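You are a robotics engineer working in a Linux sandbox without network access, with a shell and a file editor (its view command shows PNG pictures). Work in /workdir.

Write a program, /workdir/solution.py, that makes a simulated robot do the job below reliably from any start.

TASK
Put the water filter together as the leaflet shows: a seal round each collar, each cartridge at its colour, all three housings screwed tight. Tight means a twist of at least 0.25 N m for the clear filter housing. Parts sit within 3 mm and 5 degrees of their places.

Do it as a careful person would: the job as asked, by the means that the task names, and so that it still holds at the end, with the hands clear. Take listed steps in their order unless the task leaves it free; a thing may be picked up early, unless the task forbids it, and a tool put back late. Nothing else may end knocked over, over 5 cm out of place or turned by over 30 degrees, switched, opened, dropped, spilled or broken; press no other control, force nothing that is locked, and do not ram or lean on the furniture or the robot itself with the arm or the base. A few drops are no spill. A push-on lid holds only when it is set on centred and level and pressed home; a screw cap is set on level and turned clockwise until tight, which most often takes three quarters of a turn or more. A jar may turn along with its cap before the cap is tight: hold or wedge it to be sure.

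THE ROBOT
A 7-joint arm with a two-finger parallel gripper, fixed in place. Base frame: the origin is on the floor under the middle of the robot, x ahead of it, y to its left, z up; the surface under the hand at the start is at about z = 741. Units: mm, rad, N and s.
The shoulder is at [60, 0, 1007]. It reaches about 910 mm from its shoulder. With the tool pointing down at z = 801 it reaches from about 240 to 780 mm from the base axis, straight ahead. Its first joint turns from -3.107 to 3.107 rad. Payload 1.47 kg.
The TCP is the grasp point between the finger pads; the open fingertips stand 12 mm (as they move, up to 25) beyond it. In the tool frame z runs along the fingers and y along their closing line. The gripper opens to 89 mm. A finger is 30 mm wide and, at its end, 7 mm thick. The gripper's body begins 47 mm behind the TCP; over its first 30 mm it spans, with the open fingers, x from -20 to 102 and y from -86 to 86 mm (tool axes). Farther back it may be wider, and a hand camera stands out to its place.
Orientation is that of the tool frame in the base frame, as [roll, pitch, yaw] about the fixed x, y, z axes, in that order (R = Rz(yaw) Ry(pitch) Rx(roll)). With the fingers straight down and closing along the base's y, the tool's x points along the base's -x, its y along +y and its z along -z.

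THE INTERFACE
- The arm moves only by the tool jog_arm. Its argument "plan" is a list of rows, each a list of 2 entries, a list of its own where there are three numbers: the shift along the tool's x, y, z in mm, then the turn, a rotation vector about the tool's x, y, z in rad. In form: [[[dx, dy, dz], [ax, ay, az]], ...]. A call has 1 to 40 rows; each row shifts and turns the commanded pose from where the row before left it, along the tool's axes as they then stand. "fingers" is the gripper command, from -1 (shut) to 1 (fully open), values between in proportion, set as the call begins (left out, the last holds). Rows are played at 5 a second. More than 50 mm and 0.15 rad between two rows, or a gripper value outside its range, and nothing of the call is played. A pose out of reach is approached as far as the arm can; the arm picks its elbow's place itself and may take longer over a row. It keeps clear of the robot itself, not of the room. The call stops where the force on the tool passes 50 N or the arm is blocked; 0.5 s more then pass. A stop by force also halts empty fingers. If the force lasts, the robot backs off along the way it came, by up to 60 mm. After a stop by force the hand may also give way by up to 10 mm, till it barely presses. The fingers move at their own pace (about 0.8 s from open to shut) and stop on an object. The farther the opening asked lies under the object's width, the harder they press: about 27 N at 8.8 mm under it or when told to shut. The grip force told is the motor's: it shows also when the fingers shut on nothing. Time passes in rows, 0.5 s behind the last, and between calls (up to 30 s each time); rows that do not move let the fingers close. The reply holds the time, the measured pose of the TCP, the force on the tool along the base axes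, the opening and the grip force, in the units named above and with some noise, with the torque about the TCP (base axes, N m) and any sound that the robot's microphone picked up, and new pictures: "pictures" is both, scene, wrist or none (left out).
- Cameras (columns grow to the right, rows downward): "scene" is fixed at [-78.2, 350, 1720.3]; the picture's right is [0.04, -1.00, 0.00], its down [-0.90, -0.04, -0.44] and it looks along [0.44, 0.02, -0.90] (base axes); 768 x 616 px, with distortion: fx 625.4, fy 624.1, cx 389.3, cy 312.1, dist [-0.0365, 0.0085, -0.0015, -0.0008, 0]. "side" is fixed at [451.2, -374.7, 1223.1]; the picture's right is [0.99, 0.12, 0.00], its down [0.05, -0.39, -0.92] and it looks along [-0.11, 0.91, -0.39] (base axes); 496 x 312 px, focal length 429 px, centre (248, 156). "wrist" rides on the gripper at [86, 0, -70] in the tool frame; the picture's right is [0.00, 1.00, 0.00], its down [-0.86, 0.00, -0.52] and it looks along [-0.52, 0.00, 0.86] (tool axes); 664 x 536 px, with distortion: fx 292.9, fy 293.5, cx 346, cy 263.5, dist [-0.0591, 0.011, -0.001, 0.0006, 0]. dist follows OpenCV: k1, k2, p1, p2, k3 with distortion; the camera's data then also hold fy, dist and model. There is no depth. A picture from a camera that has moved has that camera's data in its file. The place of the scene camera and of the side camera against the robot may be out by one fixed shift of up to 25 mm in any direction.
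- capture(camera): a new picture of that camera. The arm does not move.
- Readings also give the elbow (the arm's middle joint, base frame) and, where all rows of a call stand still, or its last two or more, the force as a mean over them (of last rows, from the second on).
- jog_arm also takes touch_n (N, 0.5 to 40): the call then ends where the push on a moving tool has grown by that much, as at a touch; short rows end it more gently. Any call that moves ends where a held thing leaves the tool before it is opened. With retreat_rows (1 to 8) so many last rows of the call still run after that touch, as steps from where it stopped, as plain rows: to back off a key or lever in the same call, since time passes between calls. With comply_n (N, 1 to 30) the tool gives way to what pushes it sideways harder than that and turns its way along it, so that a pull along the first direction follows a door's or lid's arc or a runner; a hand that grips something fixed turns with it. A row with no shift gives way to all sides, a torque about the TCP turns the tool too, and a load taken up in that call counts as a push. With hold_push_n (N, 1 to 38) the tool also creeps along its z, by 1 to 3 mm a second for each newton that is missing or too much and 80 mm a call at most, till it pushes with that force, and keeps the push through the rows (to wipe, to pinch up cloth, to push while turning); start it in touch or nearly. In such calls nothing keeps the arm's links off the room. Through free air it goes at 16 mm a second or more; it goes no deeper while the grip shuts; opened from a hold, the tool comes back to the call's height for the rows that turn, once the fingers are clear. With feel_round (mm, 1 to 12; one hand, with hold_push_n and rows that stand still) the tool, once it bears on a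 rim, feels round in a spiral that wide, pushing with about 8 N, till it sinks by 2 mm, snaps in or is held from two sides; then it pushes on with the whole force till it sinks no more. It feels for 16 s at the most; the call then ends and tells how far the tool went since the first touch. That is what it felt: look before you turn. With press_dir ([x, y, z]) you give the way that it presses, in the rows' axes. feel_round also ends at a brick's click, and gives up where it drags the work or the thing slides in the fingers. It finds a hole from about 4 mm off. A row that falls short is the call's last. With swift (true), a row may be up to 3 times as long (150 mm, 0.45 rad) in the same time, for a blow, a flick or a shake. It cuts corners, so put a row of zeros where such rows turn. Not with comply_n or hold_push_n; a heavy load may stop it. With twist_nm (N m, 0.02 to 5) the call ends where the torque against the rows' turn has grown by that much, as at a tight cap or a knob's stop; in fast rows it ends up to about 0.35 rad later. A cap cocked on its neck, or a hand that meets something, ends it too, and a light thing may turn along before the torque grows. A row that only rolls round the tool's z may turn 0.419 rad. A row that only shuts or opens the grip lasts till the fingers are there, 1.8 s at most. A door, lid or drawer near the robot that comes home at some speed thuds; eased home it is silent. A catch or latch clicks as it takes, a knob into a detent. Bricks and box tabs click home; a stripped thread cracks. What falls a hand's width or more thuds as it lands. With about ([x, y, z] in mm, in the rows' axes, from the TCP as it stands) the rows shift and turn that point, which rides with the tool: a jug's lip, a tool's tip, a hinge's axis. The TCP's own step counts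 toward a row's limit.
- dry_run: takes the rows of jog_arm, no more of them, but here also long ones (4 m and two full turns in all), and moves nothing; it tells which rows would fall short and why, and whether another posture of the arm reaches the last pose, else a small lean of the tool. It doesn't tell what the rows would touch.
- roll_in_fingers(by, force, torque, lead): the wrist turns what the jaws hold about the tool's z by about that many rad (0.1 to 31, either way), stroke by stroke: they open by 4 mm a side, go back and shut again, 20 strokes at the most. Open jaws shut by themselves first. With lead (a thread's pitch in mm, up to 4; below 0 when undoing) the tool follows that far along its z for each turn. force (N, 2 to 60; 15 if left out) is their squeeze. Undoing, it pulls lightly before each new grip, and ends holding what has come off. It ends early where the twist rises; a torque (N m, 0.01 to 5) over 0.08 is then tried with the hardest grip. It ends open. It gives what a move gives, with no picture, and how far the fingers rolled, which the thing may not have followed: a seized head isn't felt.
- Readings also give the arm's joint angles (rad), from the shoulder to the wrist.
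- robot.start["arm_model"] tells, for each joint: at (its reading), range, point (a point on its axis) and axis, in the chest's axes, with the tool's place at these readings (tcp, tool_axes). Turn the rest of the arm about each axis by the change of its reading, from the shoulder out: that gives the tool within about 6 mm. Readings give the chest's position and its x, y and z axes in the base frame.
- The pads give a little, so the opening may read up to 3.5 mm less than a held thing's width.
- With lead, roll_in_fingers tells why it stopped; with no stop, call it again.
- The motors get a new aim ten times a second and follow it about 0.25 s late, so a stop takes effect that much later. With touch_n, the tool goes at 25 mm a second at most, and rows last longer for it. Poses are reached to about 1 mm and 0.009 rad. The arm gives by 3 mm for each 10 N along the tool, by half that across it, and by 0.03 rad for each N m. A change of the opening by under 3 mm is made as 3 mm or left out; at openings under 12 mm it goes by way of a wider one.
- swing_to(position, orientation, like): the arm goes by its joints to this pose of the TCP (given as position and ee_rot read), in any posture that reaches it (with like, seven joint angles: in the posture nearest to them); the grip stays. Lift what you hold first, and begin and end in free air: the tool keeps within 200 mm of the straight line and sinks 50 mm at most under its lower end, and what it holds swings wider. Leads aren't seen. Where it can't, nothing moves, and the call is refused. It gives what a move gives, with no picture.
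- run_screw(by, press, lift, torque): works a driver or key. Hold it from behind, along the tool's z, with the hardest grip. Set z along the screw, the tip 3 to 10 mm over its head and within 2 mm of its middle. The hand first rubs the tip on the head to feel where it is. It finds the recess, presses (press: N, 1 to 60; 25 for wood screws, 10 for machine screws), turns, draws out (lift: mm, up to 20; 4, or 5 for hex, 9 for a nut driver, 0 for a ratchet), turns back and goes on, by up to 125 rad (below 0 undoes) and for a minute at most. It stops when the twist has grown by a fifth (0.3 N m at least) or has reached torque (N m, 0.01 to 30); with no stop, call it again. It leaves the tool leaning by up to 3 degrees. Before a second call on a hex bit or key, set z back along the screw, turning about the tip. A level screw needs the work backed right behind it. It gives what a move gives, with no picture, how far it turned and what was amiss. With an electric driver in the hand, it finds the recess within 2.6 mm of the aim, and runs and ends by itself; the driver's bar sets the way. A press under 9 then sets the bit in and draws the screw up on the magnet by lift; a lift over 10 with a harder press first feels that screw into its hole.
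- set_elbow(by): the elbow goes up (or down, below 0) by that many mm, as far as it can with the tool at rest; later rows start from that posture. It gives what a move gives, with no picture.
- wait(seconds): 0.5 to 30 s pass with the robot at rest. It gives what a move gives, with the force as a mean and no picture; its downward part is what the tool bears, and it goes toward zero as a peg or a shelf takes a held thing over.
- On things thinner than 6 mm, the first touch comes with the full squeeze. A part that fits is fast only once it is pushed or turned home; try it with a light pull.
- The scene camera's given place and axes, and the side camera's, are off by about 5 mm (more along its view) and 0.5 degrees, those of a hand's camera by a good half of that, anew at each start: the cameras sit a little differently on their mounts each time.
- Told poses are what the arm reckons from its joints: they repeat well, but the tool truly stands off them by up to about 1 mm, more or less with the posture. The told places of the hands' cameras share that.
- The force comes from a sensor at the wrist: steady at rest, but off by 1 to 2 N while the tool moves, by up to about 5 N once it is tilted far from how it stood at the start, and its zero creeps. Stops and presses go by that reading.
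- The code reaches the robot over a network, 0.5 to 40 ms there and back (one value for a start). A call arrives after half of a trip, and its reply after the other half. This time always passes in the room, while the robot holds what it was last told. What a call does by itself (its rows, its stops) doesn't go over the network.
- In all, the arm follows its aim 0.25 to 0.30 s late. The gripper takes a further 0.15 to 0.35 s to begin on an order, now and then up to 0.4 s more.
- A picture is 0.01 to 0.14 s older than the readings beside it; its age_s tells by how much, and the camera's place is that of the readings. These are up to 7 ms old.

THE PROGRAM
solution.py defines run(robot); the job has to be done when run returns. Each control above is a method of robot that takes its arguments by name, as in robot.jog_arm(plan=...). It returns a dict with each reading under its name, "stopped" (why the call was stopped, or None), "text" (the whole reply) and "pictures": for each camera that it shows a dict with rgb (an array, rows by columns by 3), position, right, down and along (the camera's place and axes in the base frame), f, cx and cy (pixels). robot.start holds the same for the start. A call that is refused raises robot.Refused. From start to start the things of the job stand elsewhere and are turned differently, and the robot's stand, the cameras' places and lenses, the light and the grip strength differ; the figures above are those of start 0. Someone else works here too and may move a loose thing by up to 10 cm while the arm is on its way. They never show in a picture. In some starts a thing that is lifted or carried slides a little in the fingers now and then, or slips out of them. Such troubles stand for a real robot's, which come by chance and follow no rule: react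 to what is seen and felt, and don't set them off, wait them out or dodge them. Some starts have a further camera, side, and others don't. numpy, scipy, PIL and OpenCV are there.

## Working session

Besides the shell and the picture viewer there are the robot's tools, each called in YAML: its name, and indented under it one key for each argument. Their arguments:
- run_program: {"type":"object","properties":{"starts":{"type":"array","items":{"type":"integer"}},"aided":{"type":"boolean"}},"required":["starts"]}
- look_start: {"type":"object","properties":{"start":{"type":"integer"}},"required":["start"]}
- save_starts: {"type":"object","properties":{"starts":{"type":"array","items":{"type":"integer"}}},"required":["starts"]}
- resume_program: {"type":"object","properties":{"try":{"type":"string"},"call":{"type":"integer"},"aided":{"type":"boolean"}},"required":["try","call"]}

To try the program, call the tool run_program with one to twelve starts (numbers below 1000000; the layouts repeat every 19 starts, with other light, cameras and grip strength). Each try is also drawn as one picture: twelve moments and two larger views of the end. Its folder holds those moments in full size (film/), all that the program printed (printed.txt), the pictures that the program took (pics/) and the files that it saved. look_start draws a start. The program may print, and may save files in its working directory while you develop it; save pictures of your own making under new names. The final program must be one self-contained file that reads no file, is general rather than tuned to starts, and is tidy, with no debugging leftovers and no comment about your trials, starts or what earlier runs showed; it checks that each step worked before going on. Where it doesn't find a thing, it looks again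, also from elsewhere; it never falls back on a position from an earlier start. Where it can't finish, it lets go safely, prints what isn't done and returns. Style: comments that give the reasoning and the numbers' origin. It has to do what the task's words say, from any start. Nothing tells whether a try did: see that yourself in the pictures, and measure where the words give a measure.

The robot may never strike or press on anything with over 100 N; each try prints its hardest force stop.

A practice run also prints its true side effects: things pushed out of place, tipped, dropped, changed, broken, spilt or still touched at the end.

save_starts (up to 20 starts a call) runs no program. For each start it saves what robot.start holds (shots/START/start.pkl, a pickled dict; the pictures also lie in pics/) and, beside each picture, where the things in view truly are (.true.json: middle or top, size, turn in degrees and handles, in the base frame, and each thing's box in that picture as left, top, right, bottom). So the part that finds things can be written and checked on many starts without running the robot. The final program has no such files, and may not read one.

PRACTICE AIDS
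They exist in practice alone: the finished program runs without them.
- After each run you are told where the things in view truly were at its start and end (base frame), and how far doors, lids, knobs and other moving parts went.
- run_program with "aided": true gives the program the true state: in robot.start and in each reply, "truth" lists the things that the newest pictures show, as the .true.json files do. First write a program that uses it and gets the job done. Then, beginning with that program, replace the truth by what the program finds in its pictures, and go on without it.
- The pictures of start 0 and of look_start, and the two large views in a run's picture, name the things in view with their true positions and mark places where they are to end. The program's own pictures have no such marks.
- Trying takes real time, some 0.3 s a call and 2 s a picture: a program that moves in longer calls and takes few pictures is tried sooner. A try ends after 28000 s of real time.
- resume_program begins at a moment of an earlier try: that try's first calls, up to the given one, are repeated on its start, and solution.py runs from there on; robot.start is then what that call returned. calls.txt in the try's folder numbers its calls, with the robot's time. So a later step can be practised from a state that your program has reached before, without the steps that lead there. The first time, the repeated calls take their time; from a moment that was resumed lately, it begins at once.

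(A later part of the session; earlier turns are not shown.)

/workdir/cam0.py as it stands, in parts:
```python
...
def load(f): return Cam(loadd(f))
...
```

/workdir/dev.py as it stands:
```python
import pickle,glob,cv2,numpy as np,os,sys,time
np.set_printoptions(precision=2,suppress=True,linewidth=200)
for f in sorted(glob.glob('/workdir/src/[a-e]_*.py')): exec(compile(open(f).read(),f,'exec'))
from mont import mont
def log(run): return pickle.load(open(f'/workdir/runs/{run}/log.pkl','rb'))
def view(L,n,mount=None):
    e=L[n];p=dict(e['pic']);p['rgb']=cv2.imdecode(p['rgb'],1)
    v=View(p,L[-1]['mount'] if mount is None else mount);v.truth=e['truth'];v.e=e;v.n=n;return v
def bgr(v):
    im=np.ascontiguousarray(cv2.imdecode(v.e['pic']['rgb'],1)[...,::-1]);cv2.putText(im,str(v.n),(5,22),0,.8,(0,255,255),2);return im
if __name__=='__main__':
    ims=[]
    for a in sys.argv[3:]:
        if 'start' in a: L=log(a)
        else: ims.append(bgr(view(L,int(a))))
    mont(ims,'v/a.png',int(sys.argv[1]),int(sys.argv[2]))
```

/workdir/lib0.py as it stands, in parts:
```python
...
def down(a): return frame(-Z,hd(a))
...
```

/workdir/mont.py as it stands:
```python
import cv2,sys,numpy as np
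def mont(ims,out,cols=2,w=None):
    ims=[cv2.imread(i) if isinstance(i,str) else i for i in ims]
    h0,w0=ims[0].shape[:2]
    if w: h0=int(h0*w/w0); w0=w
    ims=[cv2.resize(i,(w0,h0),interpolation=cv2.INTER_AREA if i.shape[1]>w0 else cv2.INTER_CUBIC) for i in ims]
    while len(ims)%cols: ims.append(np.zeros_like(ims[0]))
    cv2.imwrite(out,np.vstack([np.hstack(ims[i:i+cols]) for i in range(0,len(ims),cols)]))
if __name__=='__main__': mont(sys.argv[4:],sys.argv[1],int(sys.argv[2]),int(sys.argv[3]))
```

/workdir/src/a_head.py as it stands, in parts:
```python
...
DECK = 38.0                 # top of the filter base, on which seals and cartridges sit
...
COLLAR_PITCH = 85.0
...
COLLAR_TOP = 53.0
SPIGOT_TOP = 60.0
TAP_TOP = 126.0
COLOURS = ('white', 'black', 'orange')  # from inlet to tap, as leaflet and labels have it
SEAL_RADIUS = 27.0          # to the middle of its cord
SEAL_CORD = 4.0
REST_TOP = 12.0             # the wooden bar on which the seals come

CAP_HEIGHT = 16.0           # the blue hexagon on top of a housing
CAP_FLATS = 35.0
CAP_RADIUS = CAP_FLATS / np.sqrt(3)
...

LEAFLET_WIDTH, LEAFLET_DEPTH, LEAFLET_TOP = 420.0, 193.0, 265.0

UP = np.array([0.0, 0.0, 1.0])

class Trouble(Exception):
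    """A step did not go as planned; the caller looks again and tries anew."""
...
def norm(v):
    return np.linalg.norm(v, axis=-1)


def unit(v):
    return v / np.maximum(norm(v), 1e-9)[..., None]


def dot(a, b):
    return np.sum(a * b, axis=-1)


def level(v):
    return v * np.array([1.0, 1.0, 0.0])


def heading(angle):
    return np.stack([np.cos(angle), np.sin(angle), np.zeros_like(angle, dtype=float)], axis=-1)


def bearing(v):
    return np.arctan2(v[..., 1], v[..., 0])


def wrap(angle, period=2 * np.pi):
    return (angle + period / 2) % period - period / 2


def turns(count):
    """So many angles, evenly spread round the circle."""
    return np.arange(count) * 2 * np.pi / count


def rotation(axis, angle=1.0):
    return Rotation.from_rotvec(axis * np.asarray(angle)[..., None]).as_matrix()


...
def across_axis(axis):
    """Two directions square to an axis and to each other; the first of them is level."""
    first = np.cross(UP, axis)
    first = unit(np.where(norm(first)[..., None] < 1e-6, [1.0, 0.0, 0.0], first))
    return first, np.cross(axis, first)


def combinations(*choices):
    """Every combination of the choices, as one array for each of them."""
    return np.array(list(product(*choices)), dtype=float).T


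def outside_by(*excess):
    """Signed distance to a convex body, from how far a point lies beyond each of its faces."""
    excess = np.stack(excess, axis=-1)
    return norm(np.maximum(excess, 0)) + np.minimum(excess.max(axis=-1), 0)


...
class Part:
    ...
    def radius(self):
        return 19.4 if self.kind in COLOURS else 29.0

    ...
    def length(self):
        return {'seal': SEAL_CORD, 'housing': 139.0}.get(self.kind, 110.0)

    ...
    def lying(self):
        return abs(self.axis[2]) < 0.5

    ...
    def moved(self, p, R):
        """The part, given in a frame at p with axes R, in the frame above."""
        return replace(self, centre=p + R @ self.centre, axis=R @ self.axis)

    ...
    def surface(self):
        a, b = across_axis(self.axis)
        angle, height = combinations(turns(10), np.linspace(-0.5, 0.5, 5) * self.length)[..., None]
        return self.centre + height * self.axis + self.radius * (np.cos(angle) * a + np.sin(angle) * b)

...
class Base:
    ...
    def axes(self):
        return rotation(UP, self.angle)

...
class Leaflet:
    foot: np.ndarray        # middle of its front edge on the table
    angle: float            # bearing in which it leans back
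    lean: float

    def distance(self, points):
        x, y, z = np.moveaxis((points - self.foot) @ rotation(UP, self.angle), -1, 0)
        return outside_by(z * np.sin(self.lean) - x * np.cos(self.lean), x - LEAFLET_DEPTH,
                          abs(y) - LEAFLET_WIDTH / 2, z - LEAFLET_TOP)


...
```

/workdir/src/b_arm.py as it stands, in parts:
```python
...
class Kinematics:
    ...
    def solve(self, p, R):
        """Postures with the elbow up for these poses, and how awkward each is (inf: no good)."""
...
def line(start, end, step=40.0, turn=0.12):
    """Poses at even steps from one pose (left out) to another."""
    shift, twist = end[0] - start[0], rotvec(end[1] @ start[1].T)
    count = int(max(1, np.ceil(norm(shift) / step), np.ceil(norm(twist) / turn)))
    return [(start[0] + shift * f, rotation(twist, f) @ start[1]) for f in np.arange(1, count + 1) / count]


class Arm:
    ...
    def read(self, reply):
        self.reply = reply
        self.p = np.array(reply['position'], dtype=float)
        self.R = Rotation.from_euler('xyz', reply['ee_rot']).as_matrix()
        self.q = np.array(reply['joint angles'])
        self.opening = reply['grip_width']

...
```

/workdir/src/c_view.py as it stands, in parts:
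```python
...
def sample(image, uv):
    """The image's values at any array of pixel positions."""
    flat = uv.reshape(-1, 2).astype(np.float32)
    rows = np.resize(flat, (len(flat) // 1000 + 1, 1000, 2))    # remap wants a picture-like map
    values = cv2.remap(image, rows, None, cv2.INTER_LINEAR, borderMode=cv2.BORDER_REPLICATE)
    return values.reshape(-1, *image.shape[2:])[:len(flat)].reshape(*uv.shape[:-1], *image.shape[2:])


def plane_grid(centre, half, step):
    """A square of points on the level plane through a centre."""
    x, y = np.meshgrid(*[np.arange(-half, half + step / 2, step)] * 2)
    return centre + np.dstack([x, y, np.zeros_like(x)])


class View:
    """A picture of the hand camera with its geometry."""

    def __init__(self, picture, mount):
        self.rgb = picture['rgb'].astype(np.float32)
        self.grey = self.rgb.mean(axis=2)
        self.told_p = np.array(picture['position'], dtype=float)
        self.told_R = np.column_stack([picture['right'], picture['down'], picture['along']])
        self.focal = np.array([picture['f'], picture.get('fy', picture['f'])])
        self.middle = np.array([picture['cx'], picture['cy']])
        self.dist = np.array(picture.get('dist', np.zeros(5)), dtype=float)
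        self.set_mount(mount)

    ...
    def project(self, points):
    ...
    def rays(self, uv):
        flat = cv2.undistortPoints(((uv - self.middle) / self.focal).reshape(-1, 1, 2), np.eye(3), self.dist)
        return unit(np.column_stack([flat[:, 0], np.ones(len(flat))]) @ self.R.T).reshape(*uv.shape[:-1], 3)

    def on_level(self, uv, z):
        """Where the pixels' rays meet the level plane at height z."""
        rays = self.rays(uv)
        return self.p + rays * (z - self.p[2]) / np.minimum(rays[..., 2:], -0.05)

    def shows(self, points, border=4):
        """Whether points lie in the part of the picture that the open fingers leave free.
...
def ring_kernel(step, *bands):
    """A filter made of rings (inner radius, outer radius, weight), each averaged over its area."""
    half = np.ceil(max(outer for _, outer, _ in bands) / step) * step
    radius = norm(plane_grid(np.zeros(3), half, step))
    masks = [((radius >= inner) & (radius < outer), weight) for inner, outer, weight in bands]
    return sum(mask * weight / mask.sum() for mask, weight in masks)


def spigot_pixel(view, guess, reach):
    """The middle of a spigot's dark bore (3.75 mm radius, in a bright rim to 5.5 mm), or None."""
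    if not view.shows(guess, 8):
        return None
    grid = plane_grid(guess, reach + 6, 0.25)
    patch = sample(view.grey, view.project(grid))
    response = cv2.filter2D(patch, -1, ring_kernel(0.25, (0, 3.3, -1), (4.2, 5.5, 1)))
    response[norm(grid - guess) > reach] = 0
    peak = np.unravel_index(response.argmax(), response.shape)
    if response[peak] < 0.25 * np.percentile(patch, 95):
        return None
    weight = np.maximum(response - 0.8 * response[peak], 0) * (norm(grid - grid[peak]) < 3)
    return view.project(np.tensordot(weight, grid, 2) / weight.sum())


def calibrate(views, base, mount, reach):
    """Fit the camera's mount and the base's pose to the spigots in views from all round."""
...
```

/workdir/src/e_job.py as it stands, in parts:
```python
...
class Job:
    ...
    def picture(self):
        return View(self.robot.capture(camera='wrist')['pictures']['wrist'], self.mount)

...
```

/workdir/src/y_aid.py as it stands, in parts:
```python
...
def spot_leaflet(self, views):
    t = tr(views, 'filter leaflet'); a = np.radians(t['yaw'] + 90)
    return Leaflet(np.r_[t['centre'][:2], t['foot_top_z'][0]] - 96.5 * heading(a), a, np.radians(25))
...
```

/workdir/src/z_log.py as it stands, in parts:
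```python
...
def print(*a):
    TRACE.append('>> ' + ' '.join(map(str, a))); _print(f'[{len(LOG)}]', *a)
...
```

View /workdir/v/a.png

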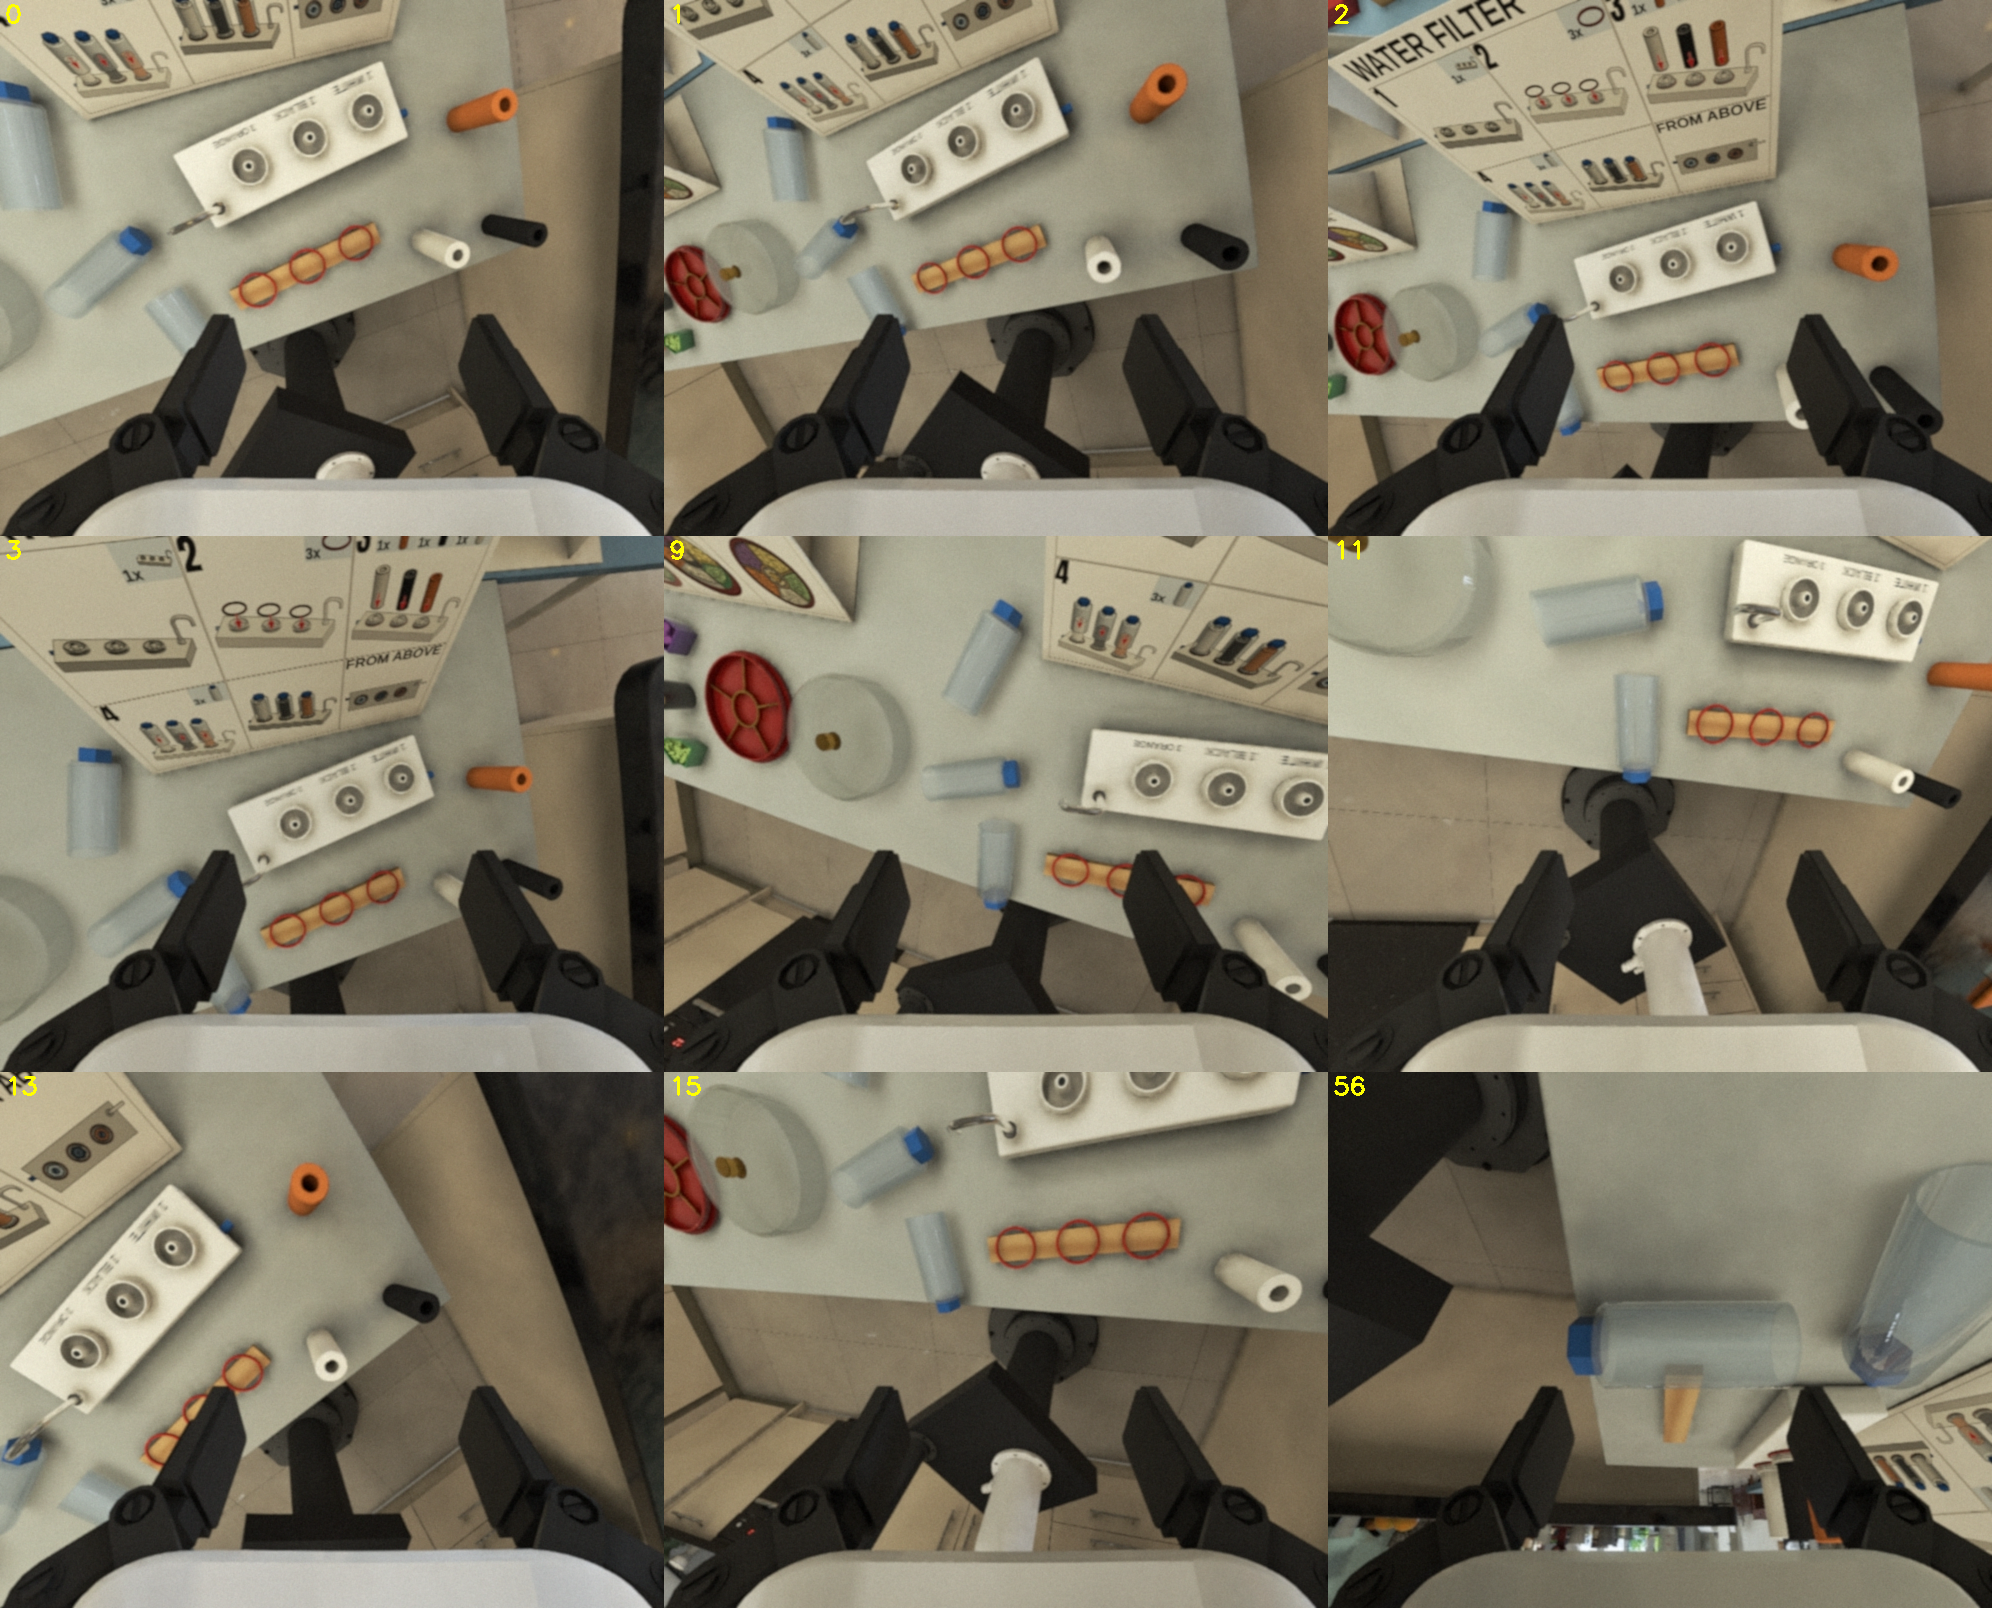

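```bash
cd /workdir && python3 - <<'E'
import re
s=open('src/a_head.py').read()
s=s.replace("SPIGOT_TOP = 60.0","SPIGOT_TOP = 59.0")
s=s.replace("""    lean: float

""","""    lean: float
    width: float

""").replace("abs(y) - LEAFLET_WIDTH / 2","abs(y) - self.width / 2")
s=s.replace("CAP_HEIGHT = 16.0 ","BORE_RADIUS = 8.5           # the hole through a cartridge\n\nCAP_HEIGHT = 16.0 ")
open('src/a_head.py','w').write(s)
s=open('src/c_view.py').read()
s=s.replace("""    def __init__(self, picture, mount):
        self.rgb = picture['rgb'].astype(np.float32)
        self.grey = self.rgb.mean(axis=2)
""","""    def __init__(self, picture, mount, white):
        self.rgb = cv2.GaussianBlur((picture['rgb'] / white).astype(np.float32), (0, 0), 0.6)
        red, green, blue = np.moveaxis(self.rgb, 2, 0)
        self.grey = self.rgb.mean(axis=2)
        # These three hardly change with the light. The added grey keeps the grain of dark places down.
        self.shade = np.log(self.grey + 10)
        self.blueness = (blue - red) / (self.grey + 30)
        self.redness = (red - 2 * green + blue) / (self.grey + 30)     # about nil for wood
""")
s=s.replace('''def spigot_pixel(''','''def peaks(response, least, count, apart):
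    """The highest local maxima of a map that are over `least`, as index pairs."""
    tops = (response > least) & (response >= cv2.dilate(response, np.ones((2 * apart + 1,) * 2)))
    return sorted(map(tuple, np.argwhere(tops)), key=lambda peak: -response[peak])[:count]


def filtered(views, channel, grid, kernel):
    """A filter's response on a level plane: the least of the views, so only what is at that height counts."""
    return np.min([cv2.filter2D(sample(getattr(view, channel), view.project(grid)), -1, kernel) * view.shows(grid)
                   for view in views], axis=0)


def seen_at(views, channel, points):
    """The median of a channel over some points."""
    return np.median(np.concatenate([sample(getattr(view, channel), view.project(points)) for view in views]), axis=0)


def spot_base(views, middle):
    """The filter base by its three collars: grey wells in a white deck, evenly spaced on a line."""
    grid = plane_grid(middle + UP * (DECK + COLLAR_TOP) / 2, 400, 2)
    response = filtered(views, 'shade', grid, ring_kernel(2, (9, 19, -1), (27, 36, 1)))
    wells = [(grid[peak], response[peak]) for peak in peaks(response, 0.12, 30, 8)]
    rows = [(min(a[1], b[1], c[1]), Base(level(b[0]) + UP * middle[2], bearing(c[0] - a[0])))
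            for a, b, c in product(wells, repeat=3)
            if abs(norm(c[0] - a[0]) - 2 * COLLAR_PITCH) < 12 and norm(a[0] + c[0] - 2 * b[0]) < 10]

    def deck_shade(base, stretch):
        x, y = combinations(stretch, [-40, -25, -10, 42])
        return seen_at(views, 'shade', base.centre + np.column_stack([x, y, np.full_like(x, DECK)]) @ base.axes.T)

    if not rows:
        raise Trouble('the filter base is not in view')
    # Each row is there both ways round. Only at the tap's end does the deck go on beyond 140 mm.
    return max(rows, key=lambda row: row[0] + 2 * deck_shade(row[1], [-120, -42, 42, 120])
               + deck_shade(row[1], [146, 151, 156]))[1]


def white_of(views, base):
    """The camera's colour cast, from the white deck."""
    x, y = combinations([-122, -42, 42, 125], [-15, 0, 15, 40])
    colour = seen_at(views, 'rgb', base.centre + np.column_stack([x, y, np.full_like(x, DECK)]) @ base.axes.T)
    return colour / colour.mean()


def spigot_pixel(''')
s+='''def spot_leaflet(views, table_z):
    """The leaflet, as the leaning plane in which the print seen in several views lies; or None."""
    sift, points = cv2.SIFT_create(), [np.zeros((0, 3))]
    features = [(view, *sift.detectAndCompute(np.clip(view.grey, 0, 255).astype(np.uint8), None)) for view in views]
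    for index, (view_a, keys_a, codes_a) in enumerate(features):
        for view_b, keys_b, codes_b in features[:index]:
            matches = cv2.BFMatcher(crossCheck=True).match(codes_a, codes_b)
            a = view_a.rays(np.array([keys_a[match.queryIdx].pt for match in matches]))
            b = view_b.rays(np.array([keys_b[match.trainIdx].pt for match in matches]))
            normal, between = np.cross(a, b), view_b.p - view_a.p
            depth = dot(np.cross(between, b), normal) / np.maximum(dot(normal, normal), 1e-9)
            good = (abs(unit(normal) @ between) < 3) & (norm(normal) > 0.15) & (depth > 100) & (depth < 800)
            points.append((view_a.p + a * depth[:, None])[good])
    points = np.vstack(points) - UP * table_z
    points = points[(points[:, 2] > 20) & (points[:, 2] < LEAFLET_TOP)]
    if len(points) < 15:
        return None
    # Slid down the slope to the table, the leaflet's points all come to lie on its front edge.
    angles = turns(180)
    fronts = heading(angles) @ points.T - points[:, 2] * np.tan(LEAFLET_LEAN)
    votes = np.array([(abs(front[:, None] - front) < 6).sum(axis=1) for front in fronts])
    best, seed = np.unravel_index(votes.argmax(), votes.shape)
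    on_sheet = points[abs(fronts[best] - fronts[best, seed]) < 6]
    if len(on_sheet) < 15 or np.ptp(on_sheet[:, 2]) < 80:
        return None
    sideways = heading(angles[best] + np.pi / 2)
    left, right = np.percentile(on_sheet @ sideways, [2, 98])
    # Whatever of its width was not seen may be on either side.
    return Leaflet(fronts[best, seed] * heading(angles[best]) + (left + right) / 2 * sideways + UP * table_z,
                   angles[best], max(LEAFLET_WIDTH, 2 * LEAFLET_WIDTH - 30 - (right - left)))


'''
open('src/c_view.py','w').write(s)
s=open('src/a_head.py').read()
s=s.replace("    lean: float\n","").replace("self.lean","LEAFLET_LEAN").replace("420.0, 193.0, 265.0\n","420.0, 193.0, 265.0\nLEAFLET_LEAN = np.radians(35)\n")
open('src/a_head.py','w').write(s)
s=open('dev.py').read()
s=s.replace("v=View(p,L[-1]['mount'] if mount is None else mount)","v=View(p,L[-1]['mount'] if mount is None else mount,L[0].get('white',np.ones(3)))")
s=s.replace("def log(run): return pickle.load(open(f'/workdir/runs/{run}/log.pkl','rb'))","""def log(run):
    L=pickle.load(open(f'/workdir/runs/{run}/log.pkl','rb'))
    if L[-1]['base']: L[0]['white']=white_of([view(L,0),view(L,1)],Base(*L[-1]['base']))
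    if run<'017':
        for e in L:
            if e['base']: e['base']=(e['base'][0]+UP,e['base'][1])
    return L""")
open('dev.py','w').write(s)
E
cat > src/d_parts.py <<'E'
# ---------------------------------------------------------------------------------------------
# Finding the parts: colour filters propose a pose, and the part's outline is fitted to the edges
# ---------------------------------------------------------------------------------------------
def prism_edges(part, eye, radius, low, high, sides=24, with_face=False):
    """Points and directions along the outline of a prism round the part's axis, seen from `eye`.

    With `with_face`, all the rim of an end that is turned to the eye counts as well.
    """
    a, b = across_axis(part.axis)
    angle = (turns(sides) + part.corner)[:, None]
    corners = radius * (np.cos(angle) * a + np.sin(angle) * b)
    edges = np.roll(corners, -1, axis=0) - corners
    eye = eye - part.centre
    facing = dot(eye - corners, corners + edges / 2) > 0
    points, directions = [], []
    for height, end_facing in [(low, eye @ part.axis < low), (high, eye @ part.axis > high)]:
        rim = (facing != end_facing) | (end_facing and with_face)
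        for share in ([0.2, 0.4, 0.6, 0.8] if sides == 6 else [0.5]):
            points += list(corners[rim] + share * edges[rim] + height * part.axis)
            directions += list(unit(edges[rim]))
    for corner, height in product(corners[facing != np.roll(facing, 1)], np.arange(low + 4, high - 2, 6)):
        points.append(corner + height * part.axis)
        directions.append(part.axis)
    return part.centre + np.reshape(points, (-1, 3)), np.reshape(directions, (-1, 3))


def circle(centre, axis, radius, count):
    a, b = across_axis(axis)
    angle = turns(count)[:, None]
    return centre + radius * (np.cos(angle) * a + np.sin(angle) * b), np.cos(angle) * b - np.sin(angle) * a


def outline(part, eye):
    half = part.length / 2
    if part.kind == 'seal':
        pieces = [circle(part.centre, part.axis, SEAL_RADIUS, 48)]
    elif part.kind == 'housing':
        pieces = [prism_edges(part, eye, part.radius, -half, half - CAP_HEIGHT),
                  prism_edges(part, eye, CAP_RADIUS, half - CAP_HEIGHT, half, sides=6)]
    else:
        pieces = [prism_edges(part, eye, part.radius, -half, half, with_face=True)]
        pieces += [circle(end, part.axis, BORE_RADIUS, 14) for end in (part.top, part.foot)
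                   if unit(eye - end) @ unit(end - part.centre) > 0.3]
    return [np.vstack(column) for column in zip(*pieces)]


def nearest_edges(view, part, window):
    """For points on the outline: their normals in the picture, and how far along these an edge lies.

    For a seal it is the crest of its red line, not an edge. The window is in pixels.
    """
    points, directions = outline(part, view.p)
    visible = view.shows(points)
    points, directions = points[visible], directions[visible]
    uv = view.project(points)
    along = unit(view.project(points + directions) - uv)
    normals = along[:, ::-1] * [1, -1]
    offsets = np.arange(-window - 0.5, window + 0.6, 0.25)

    def profile(image, shift):
        at = uv[:, None] + (offsets + shift)[..., None] * normals[:, None]
        return sum(sample(image, at + side * along[:, None]) for side in (-1.2, 0, 1.2)) / 3

    if part.kind == 'seal':
        cord = 1 + SEAL_CORD * view.focal[0] / norm(points - view.p)[:, None]
        flanks = (profile(view.redness, cord) + profile(view.redness, -cord)) / 2
        strength = (profile(view.redness, 0) - flanks) / 0.15
    else:
        step = profile(view.rgb, 1) - profile(view.rgb, -1)
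        grey = step.mean(axis=2)
        # A change of hue counts threefold: that is all there is to see of a clear housing.
        strength = np.hypot(grey, 3 * norm(step - grey[..., None])) / (4 + 0.03 * profile(view.grey, 0))
    crest = np.zeros_like(strength, dtype=bool)
    crest[:, 1:-1] = (strength[:, 1:-1] >= np.maximum(strength[:, 2:], strength[:, :-2])) & (strength[:, 1:-1] > 1)
    merit = crest * np.sqrt(abs(strength)) * np.exp(-(offsets / window) ** 2)
    return points, normals, np.where(merit.max(axis=1) > 0, offsets[merit.argmax(axis=1)], np.inf)


def fit(views, part, shifts, twists, pivot=None, windows=(6, 4, 3, 2)):
    """Move a part so that its outline lies on the edges in the views, and score the result.

    `shifts` and `twists` are the ways in which it may move, each as long as is likely.
    """
    shifts, twists = np.reshape(shifts, (-1, 3)), np.reshape(twists, (-1, 3))
    pivot = part.centre if pivot is None else pivot
    total = np.zeros(len(shifts) + len(twists))
    for window in windows:
        rows, misses = [], []
        for view in views:
            points, normals, miss = nearest_edges(view, part, window)
            found = np.isfinite(miss)
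            points, normals = points[found], normals[found]
            motions = [*shifts, *(np.cross(twist, points - pivot) for twist in twists)]
            rows.append(np.column_stack([dot(view.project(points + motion / 100) - view.project(points), normals) * 100
                                         for motion in motions]))
            misses.append(miss[found])
        rows, misses = np.vstack(rows), np.concatenate(misses)
        change = np.zeros_like(total)
        for _ in range(5):
            weight = 1 / (1 + ((misses - rows @ change) / (0.3 * window)) ** 2)
            change = np.linalg.solve(rows.T * weight @ rows + np.eye(len(total)), rows.T * weight @ misses - total)
        total += change
        R = rotation(change[len(shifts):] @ twists)
        a, b = across_axis(part.axis)
        corner = R @ (np.cos(part.corner) * a + np.sin(part.corner) * b)
        part = part.moved(pivot - R @ pivot + change[:len(shifts)] @ shifts, R)
        a, b = across_axis(part.axis)
        part.corner = np.arctan2(corner @ b, corner @ a)
    return replace(part, score=support(views, part))


def support(views, part):
    """The share of the outline that has an edge on it, in the view that bears it out least."""
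    shares = []
    for view in views:
        near = max(1.0, view.focal[0] / norm(part.centre - view.p))   # a pixel, or a millimetre
        misses = nearest_edges(view, part, 2 * near)[2]
        shares.append(np.sum(abs(misses) <= near) / max(len(misses), 16))
    return min(shares)


def fit_resting(views, part, windows=(6, 4, 3, 2)):
    """Fit a part that rests on something. Its height and tilt are only told by two views."""
    a, b = across_axis(part.axis)
    shifts, twists = [[15, 0, 0], [0, 15, 0]], [0.3 * UP]
    if len(views) > 1 and (part.lying or part.kind == 'seal'):
        shifts.append(3 * UP)
        twists += [0.03 * a] if part.lying else [0.15 * a, 0.15 * b]
    part = fit(views, part, shifts, twists, windows=windows)
    if part.kind == 'housing' and not part.lying:
        part = max((fit(views, replace(part, corner=part.corner + turn), shifts, twists, windows=(3, 3, 2))
                    for turn in np.radians([0, 20, 40])), key=lambda fitted: fitted.score)
    return part


def cartridge_colour(views, part):
    """Which cartridge this is, by the colour of its upper face; None if it is none of them."""
    if part.lying:
        face = part.centre + np.linspace(-45, 45, 12)[:, None] * part.axis + 10 * UP
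    else:
        face = circle(part.top, part.axis, 14, 12)[0]
    red, green, blue = seen_at(views, 'rgb', face) / np.mean([view.bright for view in views])
    if red > 1.55 * green and green > 1.4 * blue:
        return 'orange'
    if max(red, green, blue) < 0.42:
        return 'black'
    if min(red, green, blue) > 0.8 and abs(red - blue) < 0.15:
        return 'white'
    return None


def bar_kernel(step, angle, length, width):
    """A filter for a bar that is turned by an angle, against the band round it."""
    x, y, _ = np.moveaxis(plane_grid(np.zeros(3), np.ceil(0.7 * length / step) * step, step) @ rotation(UP, angle), 2, 0)
    distance = outside_by(abs(x) - length / 2, abs(y) - width / 2)
    inside, around = distance < -3, (distance > 3) & (distance < 12)
    return inside / inside.sum() - around / around.sum()


def propose_seals(views, grid, step):
    kernel = ring_kernel(step, (17, 22, -0.5), (24.5, 29.5, 1), (32, 37, -0.5))
    for height in (0, REST_TOP, 25, DECK, COLLAR_TOP):
        plane = grid + UP * (height + SEAL_CORD / 2)
        for peak in peaks(filtered(views, 'redness', plane, kernel), 0.1, 5, 6):
            yield Part('seal', plane[peak], UP)


def propose_standing_cartridges(views, grid, step):
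    """The dark bore in the top face."""
    plane = grid + UP * CARTRIDGE_LENGTH
    for peak in peaks(filtered(views, 'shade', plane, ring_kernel(step, (0, 7, -1), (11, 17.5, 1))), 0.12, 14, 5):
        part = Part('white', plane[peak] - UP * CARTRIDGE_LENGTH / 2, UP)
        if cartridge_colour(views, part):
            yield part


def propose_lying_cartridges(views, grid, step, colour):
    channel, sign = {'white': ('shade', 1), 'black': ('shade', -1), 'orange': ('blueness', -1)}[colour]
    angles = turns(36)[:18]
    for height in (0, DECK + 10):
        plane = grid + UP * (height + CARTRIDGE_RADIUS)
        responses = np.array([filtered(views, channel, plane,
                                       sign * bar_kernel(step, angle, CARTRIDGE_LENGTH, 2 * CARTRIDGE_RADIUS))
                              for angle in angles])
        for peak in peaks(responses.max(axis=0), 0.06, 8, 8):
            part = Part(colour, plane[peak], heading(angles[responses[:, peak[0], peak[1]].argmax()]))
            if cartridge_colour(views, part) == colour:
                yield part


def housing_tint(views, part):
    """How much bluer a lying housing's body is than the table beside it."""
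    along, aside = combinations(np.linspace(-60, 35, 8), [-17, 0, 17, -40, 40])
    points = part.centre + along[:, None] * part.axis + aside[:, None] * across_axis(part.axis)[0]
    tint = np.mean([np.clip(sample(view.blueness, view.project(points)), -0.05, 0.25) for view in views], axis=0)
    return tint[abs(aside) < 30].mean() - tint[abs(aside) > 30].mean()


def propose_housings(views, grid, step):
    """The blue cap, and for a lying housing the direction in which its bluish body goes."""
    kernel = ring_kernel(step, (0, 10, 1), (26, 36, -1))
    to_cap = (HOUSING_LENGTH - CAP_HEIGHT) / 2
    plane = grid + UP * (HOUSING_LENGTH - CAP_HEIGHT / 2)
    for peak in peaks(filtered(views, 'blueness', plane, ring_kernel(step, (0, 19, 1), (24, 34, -1))), 0.25, 4, 8):
        yield Part('housing', plane[peak] - UP * to_cap, UP)
    plane = grid + UP * HOUSING_RADIUS
    for peak in peaks(filtered(views, 'blueness', plane, kernel), 0.18, 6, 7):
        parts = [Part('housing', plane[peak] - axis * to_cap, axis) for axis in heading(turns(60))]
        part = max(parts, key=lambda part: housing_tint(views, part))
        if housing_tint(views, part) > 0.02:
            yield part


def spot_parts(views, middle, wanted=None):
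    """The parts on the table round a point of it. A wanted cartridge is also looked for lying."""
    step = 2.5
    grid = plane_grid(middle, 400, step)
    found = []

    def consider(proposals):
        for part in sorted((fit_resting(views, part) for part in proposals), key=lambda part: -part.score):
            if part.kind in COLOURS:
                part.kind = cartridge_colour(views, part)
            taken = any(other.kind == part.kind and (part.kind in COLOURS or norm(other.centre - part.centre) < 25)
                        for other in found)
            if part.kind and part.score > 0.5 and not taken:
                found.append(part)

    consider(propose_seals(views, grid, step))
    consider(propose_standing_cartridges(views, grid, step))
    consider(propose_housings(views, grid, step))
    if wanted in COLOURS and not any(part.kind == wanted for part in found):
        consider(propose_lying_cartridges(views, grid, step, wanted))
    return found


E
python3 - <<'E'
s=open('/workdir/src/a_head.py').read()
s=s.replace("BORE_RADIUS = 8.5 ","CARTRIDGE_LENGTH, CARTRIDGE_RADIUS = 110.0, 19.4\nBORE_RADIUS = 8.5 ").replace("CAP_HEIGHT = 16.0 ","HOUSING_LENGTH, HOUSING_RADIUS = 139.0, 29.0\nCAP_HEIGHT = 16.0 ")
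s=s.replace("return 19.4 if self.kind in COLOURS else 29.0","return {'seal': SEAL_RADIUS + SEAL_CORD / 2, 'housing': HOUSING_RADIUS}.get(self.kind, CARTRIDGE_RADIUS)").replace("'housing': 139.0}.get(self.kind, 110.0)","'housing': HOUSING_LENGTH}.get(self.kind, CARTRIDGE_LENGTH)")
open('/workdir/src/a_head.py','w').write(s)
s=open('/workdir/src/c_view.py').read()
s=s.replace("        # These three","        self.bright = np.percentile(self.grey[:len(self.grey) // 2], 80)    # about that of the table\n        # These three")
open('/workdir/src/c_view.py','w').write(s)
E
cat > t2.py <<'E'
from dev import *
def kind_of(n): return 'seal' if 'ring' in n else 'housing' if 'housing' in n else n.split()[0] if 'cartridge' in n else None
def draw(im,v,p,k=1):
    for u in v.project(outline(p,v.p)[0]): cv2.circle(im,tuple(np.int32(((u+.5)*k-.5)*16)),12,(0,255,0),-1,cv2.LINE_AA,4)
if __name__=='__main__':
  for run in sys.argv[1:]:
    L=log(run);B=Base(*L[-1]['base']);print('==',run,B,L[0]['white'])
    vs=[view(L,i,np.zeros(6)) for i in range(4)]
    b=spot_base(vs[:2],level(B.centre)+UP*741+[50,50,0]);print(b.centre-B.centre,wrap(b.angle-B.angle));calibrate(vs[:2],b,np.zeros(6),9)
    t=[t for t in vs[2].truth if 'filter leaf' in t['name']][0];print(spot_leaflet(vs,B.centre[2]),t['centre'],np.radians(t['yaw']+90),np.array(t['centre'])-96.5*heading(np.radians(t['yaw']+90)))
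    I=[i for i,e in enumerate(L) if 'look_at' in e['by']][::2]
    for i in I[:14]:
        vs=[view(L,i),view(L,i+1)];t0=time.time()
        mid=level(vs[0].on_level(np.array([346.,178]),B.centre[2]+40))+UP*B.centre[2]
        F=spot_parts(vs,mid);o=[]
        T=[t for t in vs[1].truth if kind_of(t['name'])]
        for p in F:
            c=[t for t in T if kind_of(t['name'])==p.kind and norm(t['centre']-p.centre)<15]
            if c: T.remove(c[0]);d=p.centre-c[0]['centre'];o.append(f"{p.kind[:2]} {p.score:.2f} {norm(d[:2]):.1f}/{d[2]:.0f}")
            else: o.append(f'FALSE {p.kind} {p.score:.2f}')
        o+=['MISS '+t['name'] for t in T if all(v.shows(np.array(t['centre']),25) for v in vs) and B.distance(np.array([*t['centre'][:2],B.centre[2]]))>0]
        print(i,'%.1fs'%(time.time()-t0),' | '.join(o))
E
python3 t2.py 016_start6 016_start13 016_start3
```

```text
== 016_start6 Base(centre=array([580.97, 398.89, 734.2 ]), angle=np.float64(2.561720695760335)) [1.05 1.03 0.92]
[-2.  -2.   6.8] -0.00487332824810327
Leaflet(foot=array([595.92, 502.03, 734.2 ]), angle=np.float64(0.8377580409572781), width=np.float64(455.3309611448609)) [675.0, 580.0, 867.0] 0.8552113334772214 [611.69 507.17 867.  ]
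9 0.4s ho 0.58 2.3/-3 | ho 0.53 2.0/-5
11 0.4s se 1.00 0.3/-1 | se 1.00 0.9/-2 | se 1.00 0.4/-1 | wh 0.70 1.5/0 | ho 0.64 2.1/-1 | ho 0.55 1.0/-4
13 0.4s se 1.00 0.6/1 | or 0.90 1.2/0 | wh 0.86 1.6/0 | bl 0.81 1.6/0
15 0.4s se 1.00 0.2/-2 | se 1.00 0.5/-1 | se 1.00 0.6/-2 | wh 0.84 1.8/0 | ho 0.82 2.1/-2 | ho 0.66 0.8/-3
21 0.4s se 1.00 0.1/-2 | se 1.00 0.4/-2 | wh 0.86 1.9/0 | ho 0.72 2.4/-2 | ho 0.57 2.6/-5
27 0.5s se 1.00 0.3/-1 | se 0.85 1.1/7 | se 0.62 0.9/2 | wh 0.86 2.0/0 | bl 0.74 2.0/0 | ho 0.53 2.3/-3 | ho 0.52 11.8/-3
33 0.5s se 0.60 1.1/-3 | se 0.56 0.6/2 | se 0.56 0.5/3 | wh 0.87 1.6/0 | bl 0.69 1.2/0
39 0.4s bl 0.87 1.7/0 | or 0.84 1.5/0
45 0.4s or 0.92 1.6/0
51 0.4s ho 0.67 2.3/-2 | MISS clear filter housing
54 0.4s ho 0.63 1.0/-2 | ho 0.58 2.6/-2
57 0.4s ho 0.68 2.5/-2 | ho 0.58 0.5/-2
60 0.4s ho 0.63 1.1/-2 | ho 0.60 2.3/-2
63 0.4s ho 0.68 2.5/-2 | ho 0.62 0.9/-3
== 016_start13 Base(centre=array([559.02, 337.98, 749.19]), angle=np.float64(-0.7733363610401415)) [1.06 1.01 0.92]
[-2.    4.   -8.19] 0.003809880634483065
Leaflet(foot=array([647.3 , 420.72, 749.19]), angle=np.float64(0.8028514559173915), width=np.float64(436.01725126280036)) [731.0, 493.0, 882.0] 0.8028514559173916 [663.97 423.58 882.  ]
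9 0.4s ho 0.65 1.6/-3 | MISS clear filter housing
11 0.5s se 1.00 1.4/-2 | se 1.00 1.5/-2 | se 1.00 0.4/-1 | ho 0.72 1.6/-1 | ho 0.54 3.5/-5
13 0.4s se 1.00 1.5/-2 | se 1.00 1.8/-2 | bl 0.92 0.3/0 | wh 0.88 0.4/0 | or 0.85 1.0/0
15 0.5s se 1.00 0.5/-2 | se 1.00 0.2/-1 | se 1.00 0.6/-1 | wh 0.95 0.4/0 | MISS black filter cartridge | MISS clear filter housing | MISS clear filter housing
21 0.5s se 1.00 0.1/-0 | se 1.00 0.3/-0 | se 0.69 0.5/1 | wh 0.88 0.7/0 | ho 0.77 0.8/-1 | ho 0.53 4.5/-3
27 0.4s se 1.00 0.5/-1 | se 0.69 0.7/2 | se 0.62 1.5/-1 | wh 0.89 0.3/0 | bl 0.79 0.5/0 | MISS clear filter housing
33 0.4s se 0.62 0.7/-1 | se 0.60 1.2/-1 | se 0.58 2.0/-3 | bl 0.93 0.4/0 | wh 0.87 0.3/0 | or 0.80 0.6/0
39 0.3s se 0.62 1.1/-3 | se 0.60 1.0/-2 | se 0.56 0.5/2 | bl 0.94 0.4/0 | or 0.86 0.8/0
45 0.4s se 0.67 0.3/1 | se 0.67 0.1/1 | or 0.95 0.5/0
51 0.4s se 0.60 0.8/-2 | ho 0.76 1.5/-3 | ho 0.73 1.0/-2
54 0.4s se 0.62 0.2/-3 | ho 0.67 1.5/-1 | ho 0.61 0.5/-0
60 0.5s ho 0.54 3.9/-2
63 0.4s ho 0.53 0.8/-0 | FALSE housing 0.53
69 0.4s ho 0.73 1.4/-2
== 016_start3 Base(centre=array([564.53, 354.36, 738.79]), angle=np.float64(-0.7258265082947727)) [1.03 1.02 0.95]
[-2.    0.    2.21] -0.010430920686655298
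Leaflet(foot=array([667.07, 457.18, 738.79]), angle=np.float64(0.6632251157578452), width=np.float64(441.8249594041318)) [754.0, 522.0, 871.0] 0.6806784082777885 [679.01 461.27 871.  ]
9 0.4s ho 0.77 1.1/-4 | ho 0.65 1.8/-1 | ho 0.57 2.8/-3
11 0.4s se 1.00 0.5/-2 | se 1.00 0.5/-2 | se 0.98 1.3/-3 | ho 0.65 2.9/-2 | MISS clear filter housing
13 0.4s se 1.00 1.8/-2 | se 1.00 1.5/-2 | bl 0.89 1.0/-0 | wh 0.88 1.3/-0
15 0.4s wh 0.91 1.1/-0 | or 0.88 1.0/-0
17 0.5s se 1.00 0.3/-2 | se 1.00 0.8/-2 | se 1.00 0.5/-2 | ho 0.69 1.2/-2 | MISS clear filter housing
23 0.5s se 1.00 0.4/-1 | se 1.00 0.4/-1 | se 0.67 0.3/-1 | bl 0.73 1.3/-0 | ho 0.64 0.7/-2 | MISS white filter cartridge | MISS clear filter housing
29 0.4s se 1.00 0.2/-2 | se 0.62 1.8/-2 | se 0.60 1.2/-2 | wh 0.90 1.3/-0 | bl 0.74 0.8/-0 | ho 0.57 1.6/-2
35 0.4s se 0.60 2.5/-5 | se 0.56 1.4/0 | wh 0.94 1.0/-0 | or 0.85 0.7/-0 | bl 0.82 0.8/-0
41 0.4s se 0.58 2.2/-5 | se 0.58 1.9/-4 | se 0.56 0.4/1 | bl 0.86 0.8/-0
47 0.3s or 0.93 0.9/-0
53 0.4s se 0.62 0.2/-4 | ho 0.60 1.1/-4 | ho 0.51 4.1/-4
56 0.4s se 0.60 0.2/-4 | ho 0.74 1.4/-5 | ho 0.53 2.6/-5
59 0.4s se 0.60 0.2/-4 | ho 0.55 1.7/-3 | ho 0.51 2.0/-4
62 0.4s se 0.60 0.3/-4 | ho 0.54 2.5/-5 | ho 0.51 1.4/-4
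```

```bash
cd /workdir && cat > t3.py <<'E'
from t2 import *
def crop(v,p,size=480,over=True):
    uv=v.project(p.surface());c=(uv.max(0)+uv.min(0))/2;h=np.ptp(uv,axis=0).max()/2+8;k=size/2/h
    im=cv2.warpAffine(bgr(v),np.array([[k,0,size/2-k*c[0]],[0,k,size/2-k*c[1]]]),(size,size),flags=cv2.INTER_CUBIC)
    if over:
        P,N,m=nearest_edges(v,p,2)
        for u,mm in zip(v.project(P),m): cv2.circle(im,tuple(np.int32(((u-c)*k+size/2)*16)),24,(0,255,0) if abs(mm)<=1 else (0,0,255),-1,cv2.LINE_AA,4)
    cv2.putText(im,f'{v.n} {p.kind} {p.score:.2f}',(5,20),0,.6,(0,255,255),2)
    return im
def mid(v,B): return level(v.on_level(np.array([346.,178]),B.centre[2]+40))+UP*B.centre[2]
if __name__=='__main__':
    L=log('016_start13');B=Base(*L[-1]['base']);ims=[]
    print([(i,e['by'][0]) for i,e in enumerate(L) if e['by'][0]!='view_of'])
    vs=[view(L,51),view(L,52)];F=[p for p in spot_parts(vs,mid(vs[0],B)) if p.kind=='housing']
    ims+=[crop(v,p) for p in F for v in vs]
    v=view(L,53);p=min(F,key=lambda p:norm(p.centre-v.e['pose'][0]));ims+=[crop(v,p,over=False),crop(v,fit_resting([v],p))]
    vs=[view(L,54),view(L,55)];F=[p for p in spot_parts(vs,mid(vs[0],B)) if p.kind=='housing' and not p.lying]
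    ims+=[crop(v,F[0]) for v in vs];v=view(L,56);ims+=[crop(v,F[0],over=False),crop(v,fit_resting([v],F[0]))]
    vs=[view(L,33),view(L,34)];F=[p for p in spot_parts(vs,mid(vs[0],B)) if p.kind=='seal'];ims+=[crop(v,F[0]) for v in vs]
    mont(ims,'v/a.png',4)
E
python3 t3.py
```

```text
[(17, 'confirm'), (18, 'check_before_fitting'), (23, 'confirm'), (24, 'check_before_fitting'), (29, 'confirm'), (30, 'check_before_fitting'), (35, 'confirm'), (36, 'check_before_fitting'), (41, 'confirm'), (42, 'check_before_fitting'), (47, 'confirm'), (48, 'check_before_fitting'), (53, 'confirm'), (56, 'confirm'), (57, 'check_before_fitting'), (62, 'confirm'), (65, 'confirm'), (66, 'check_before_fitting'), (71, 'confirm'), (74, 'confirm'), (77, 'confirm'), (80, 'confirm')]
```

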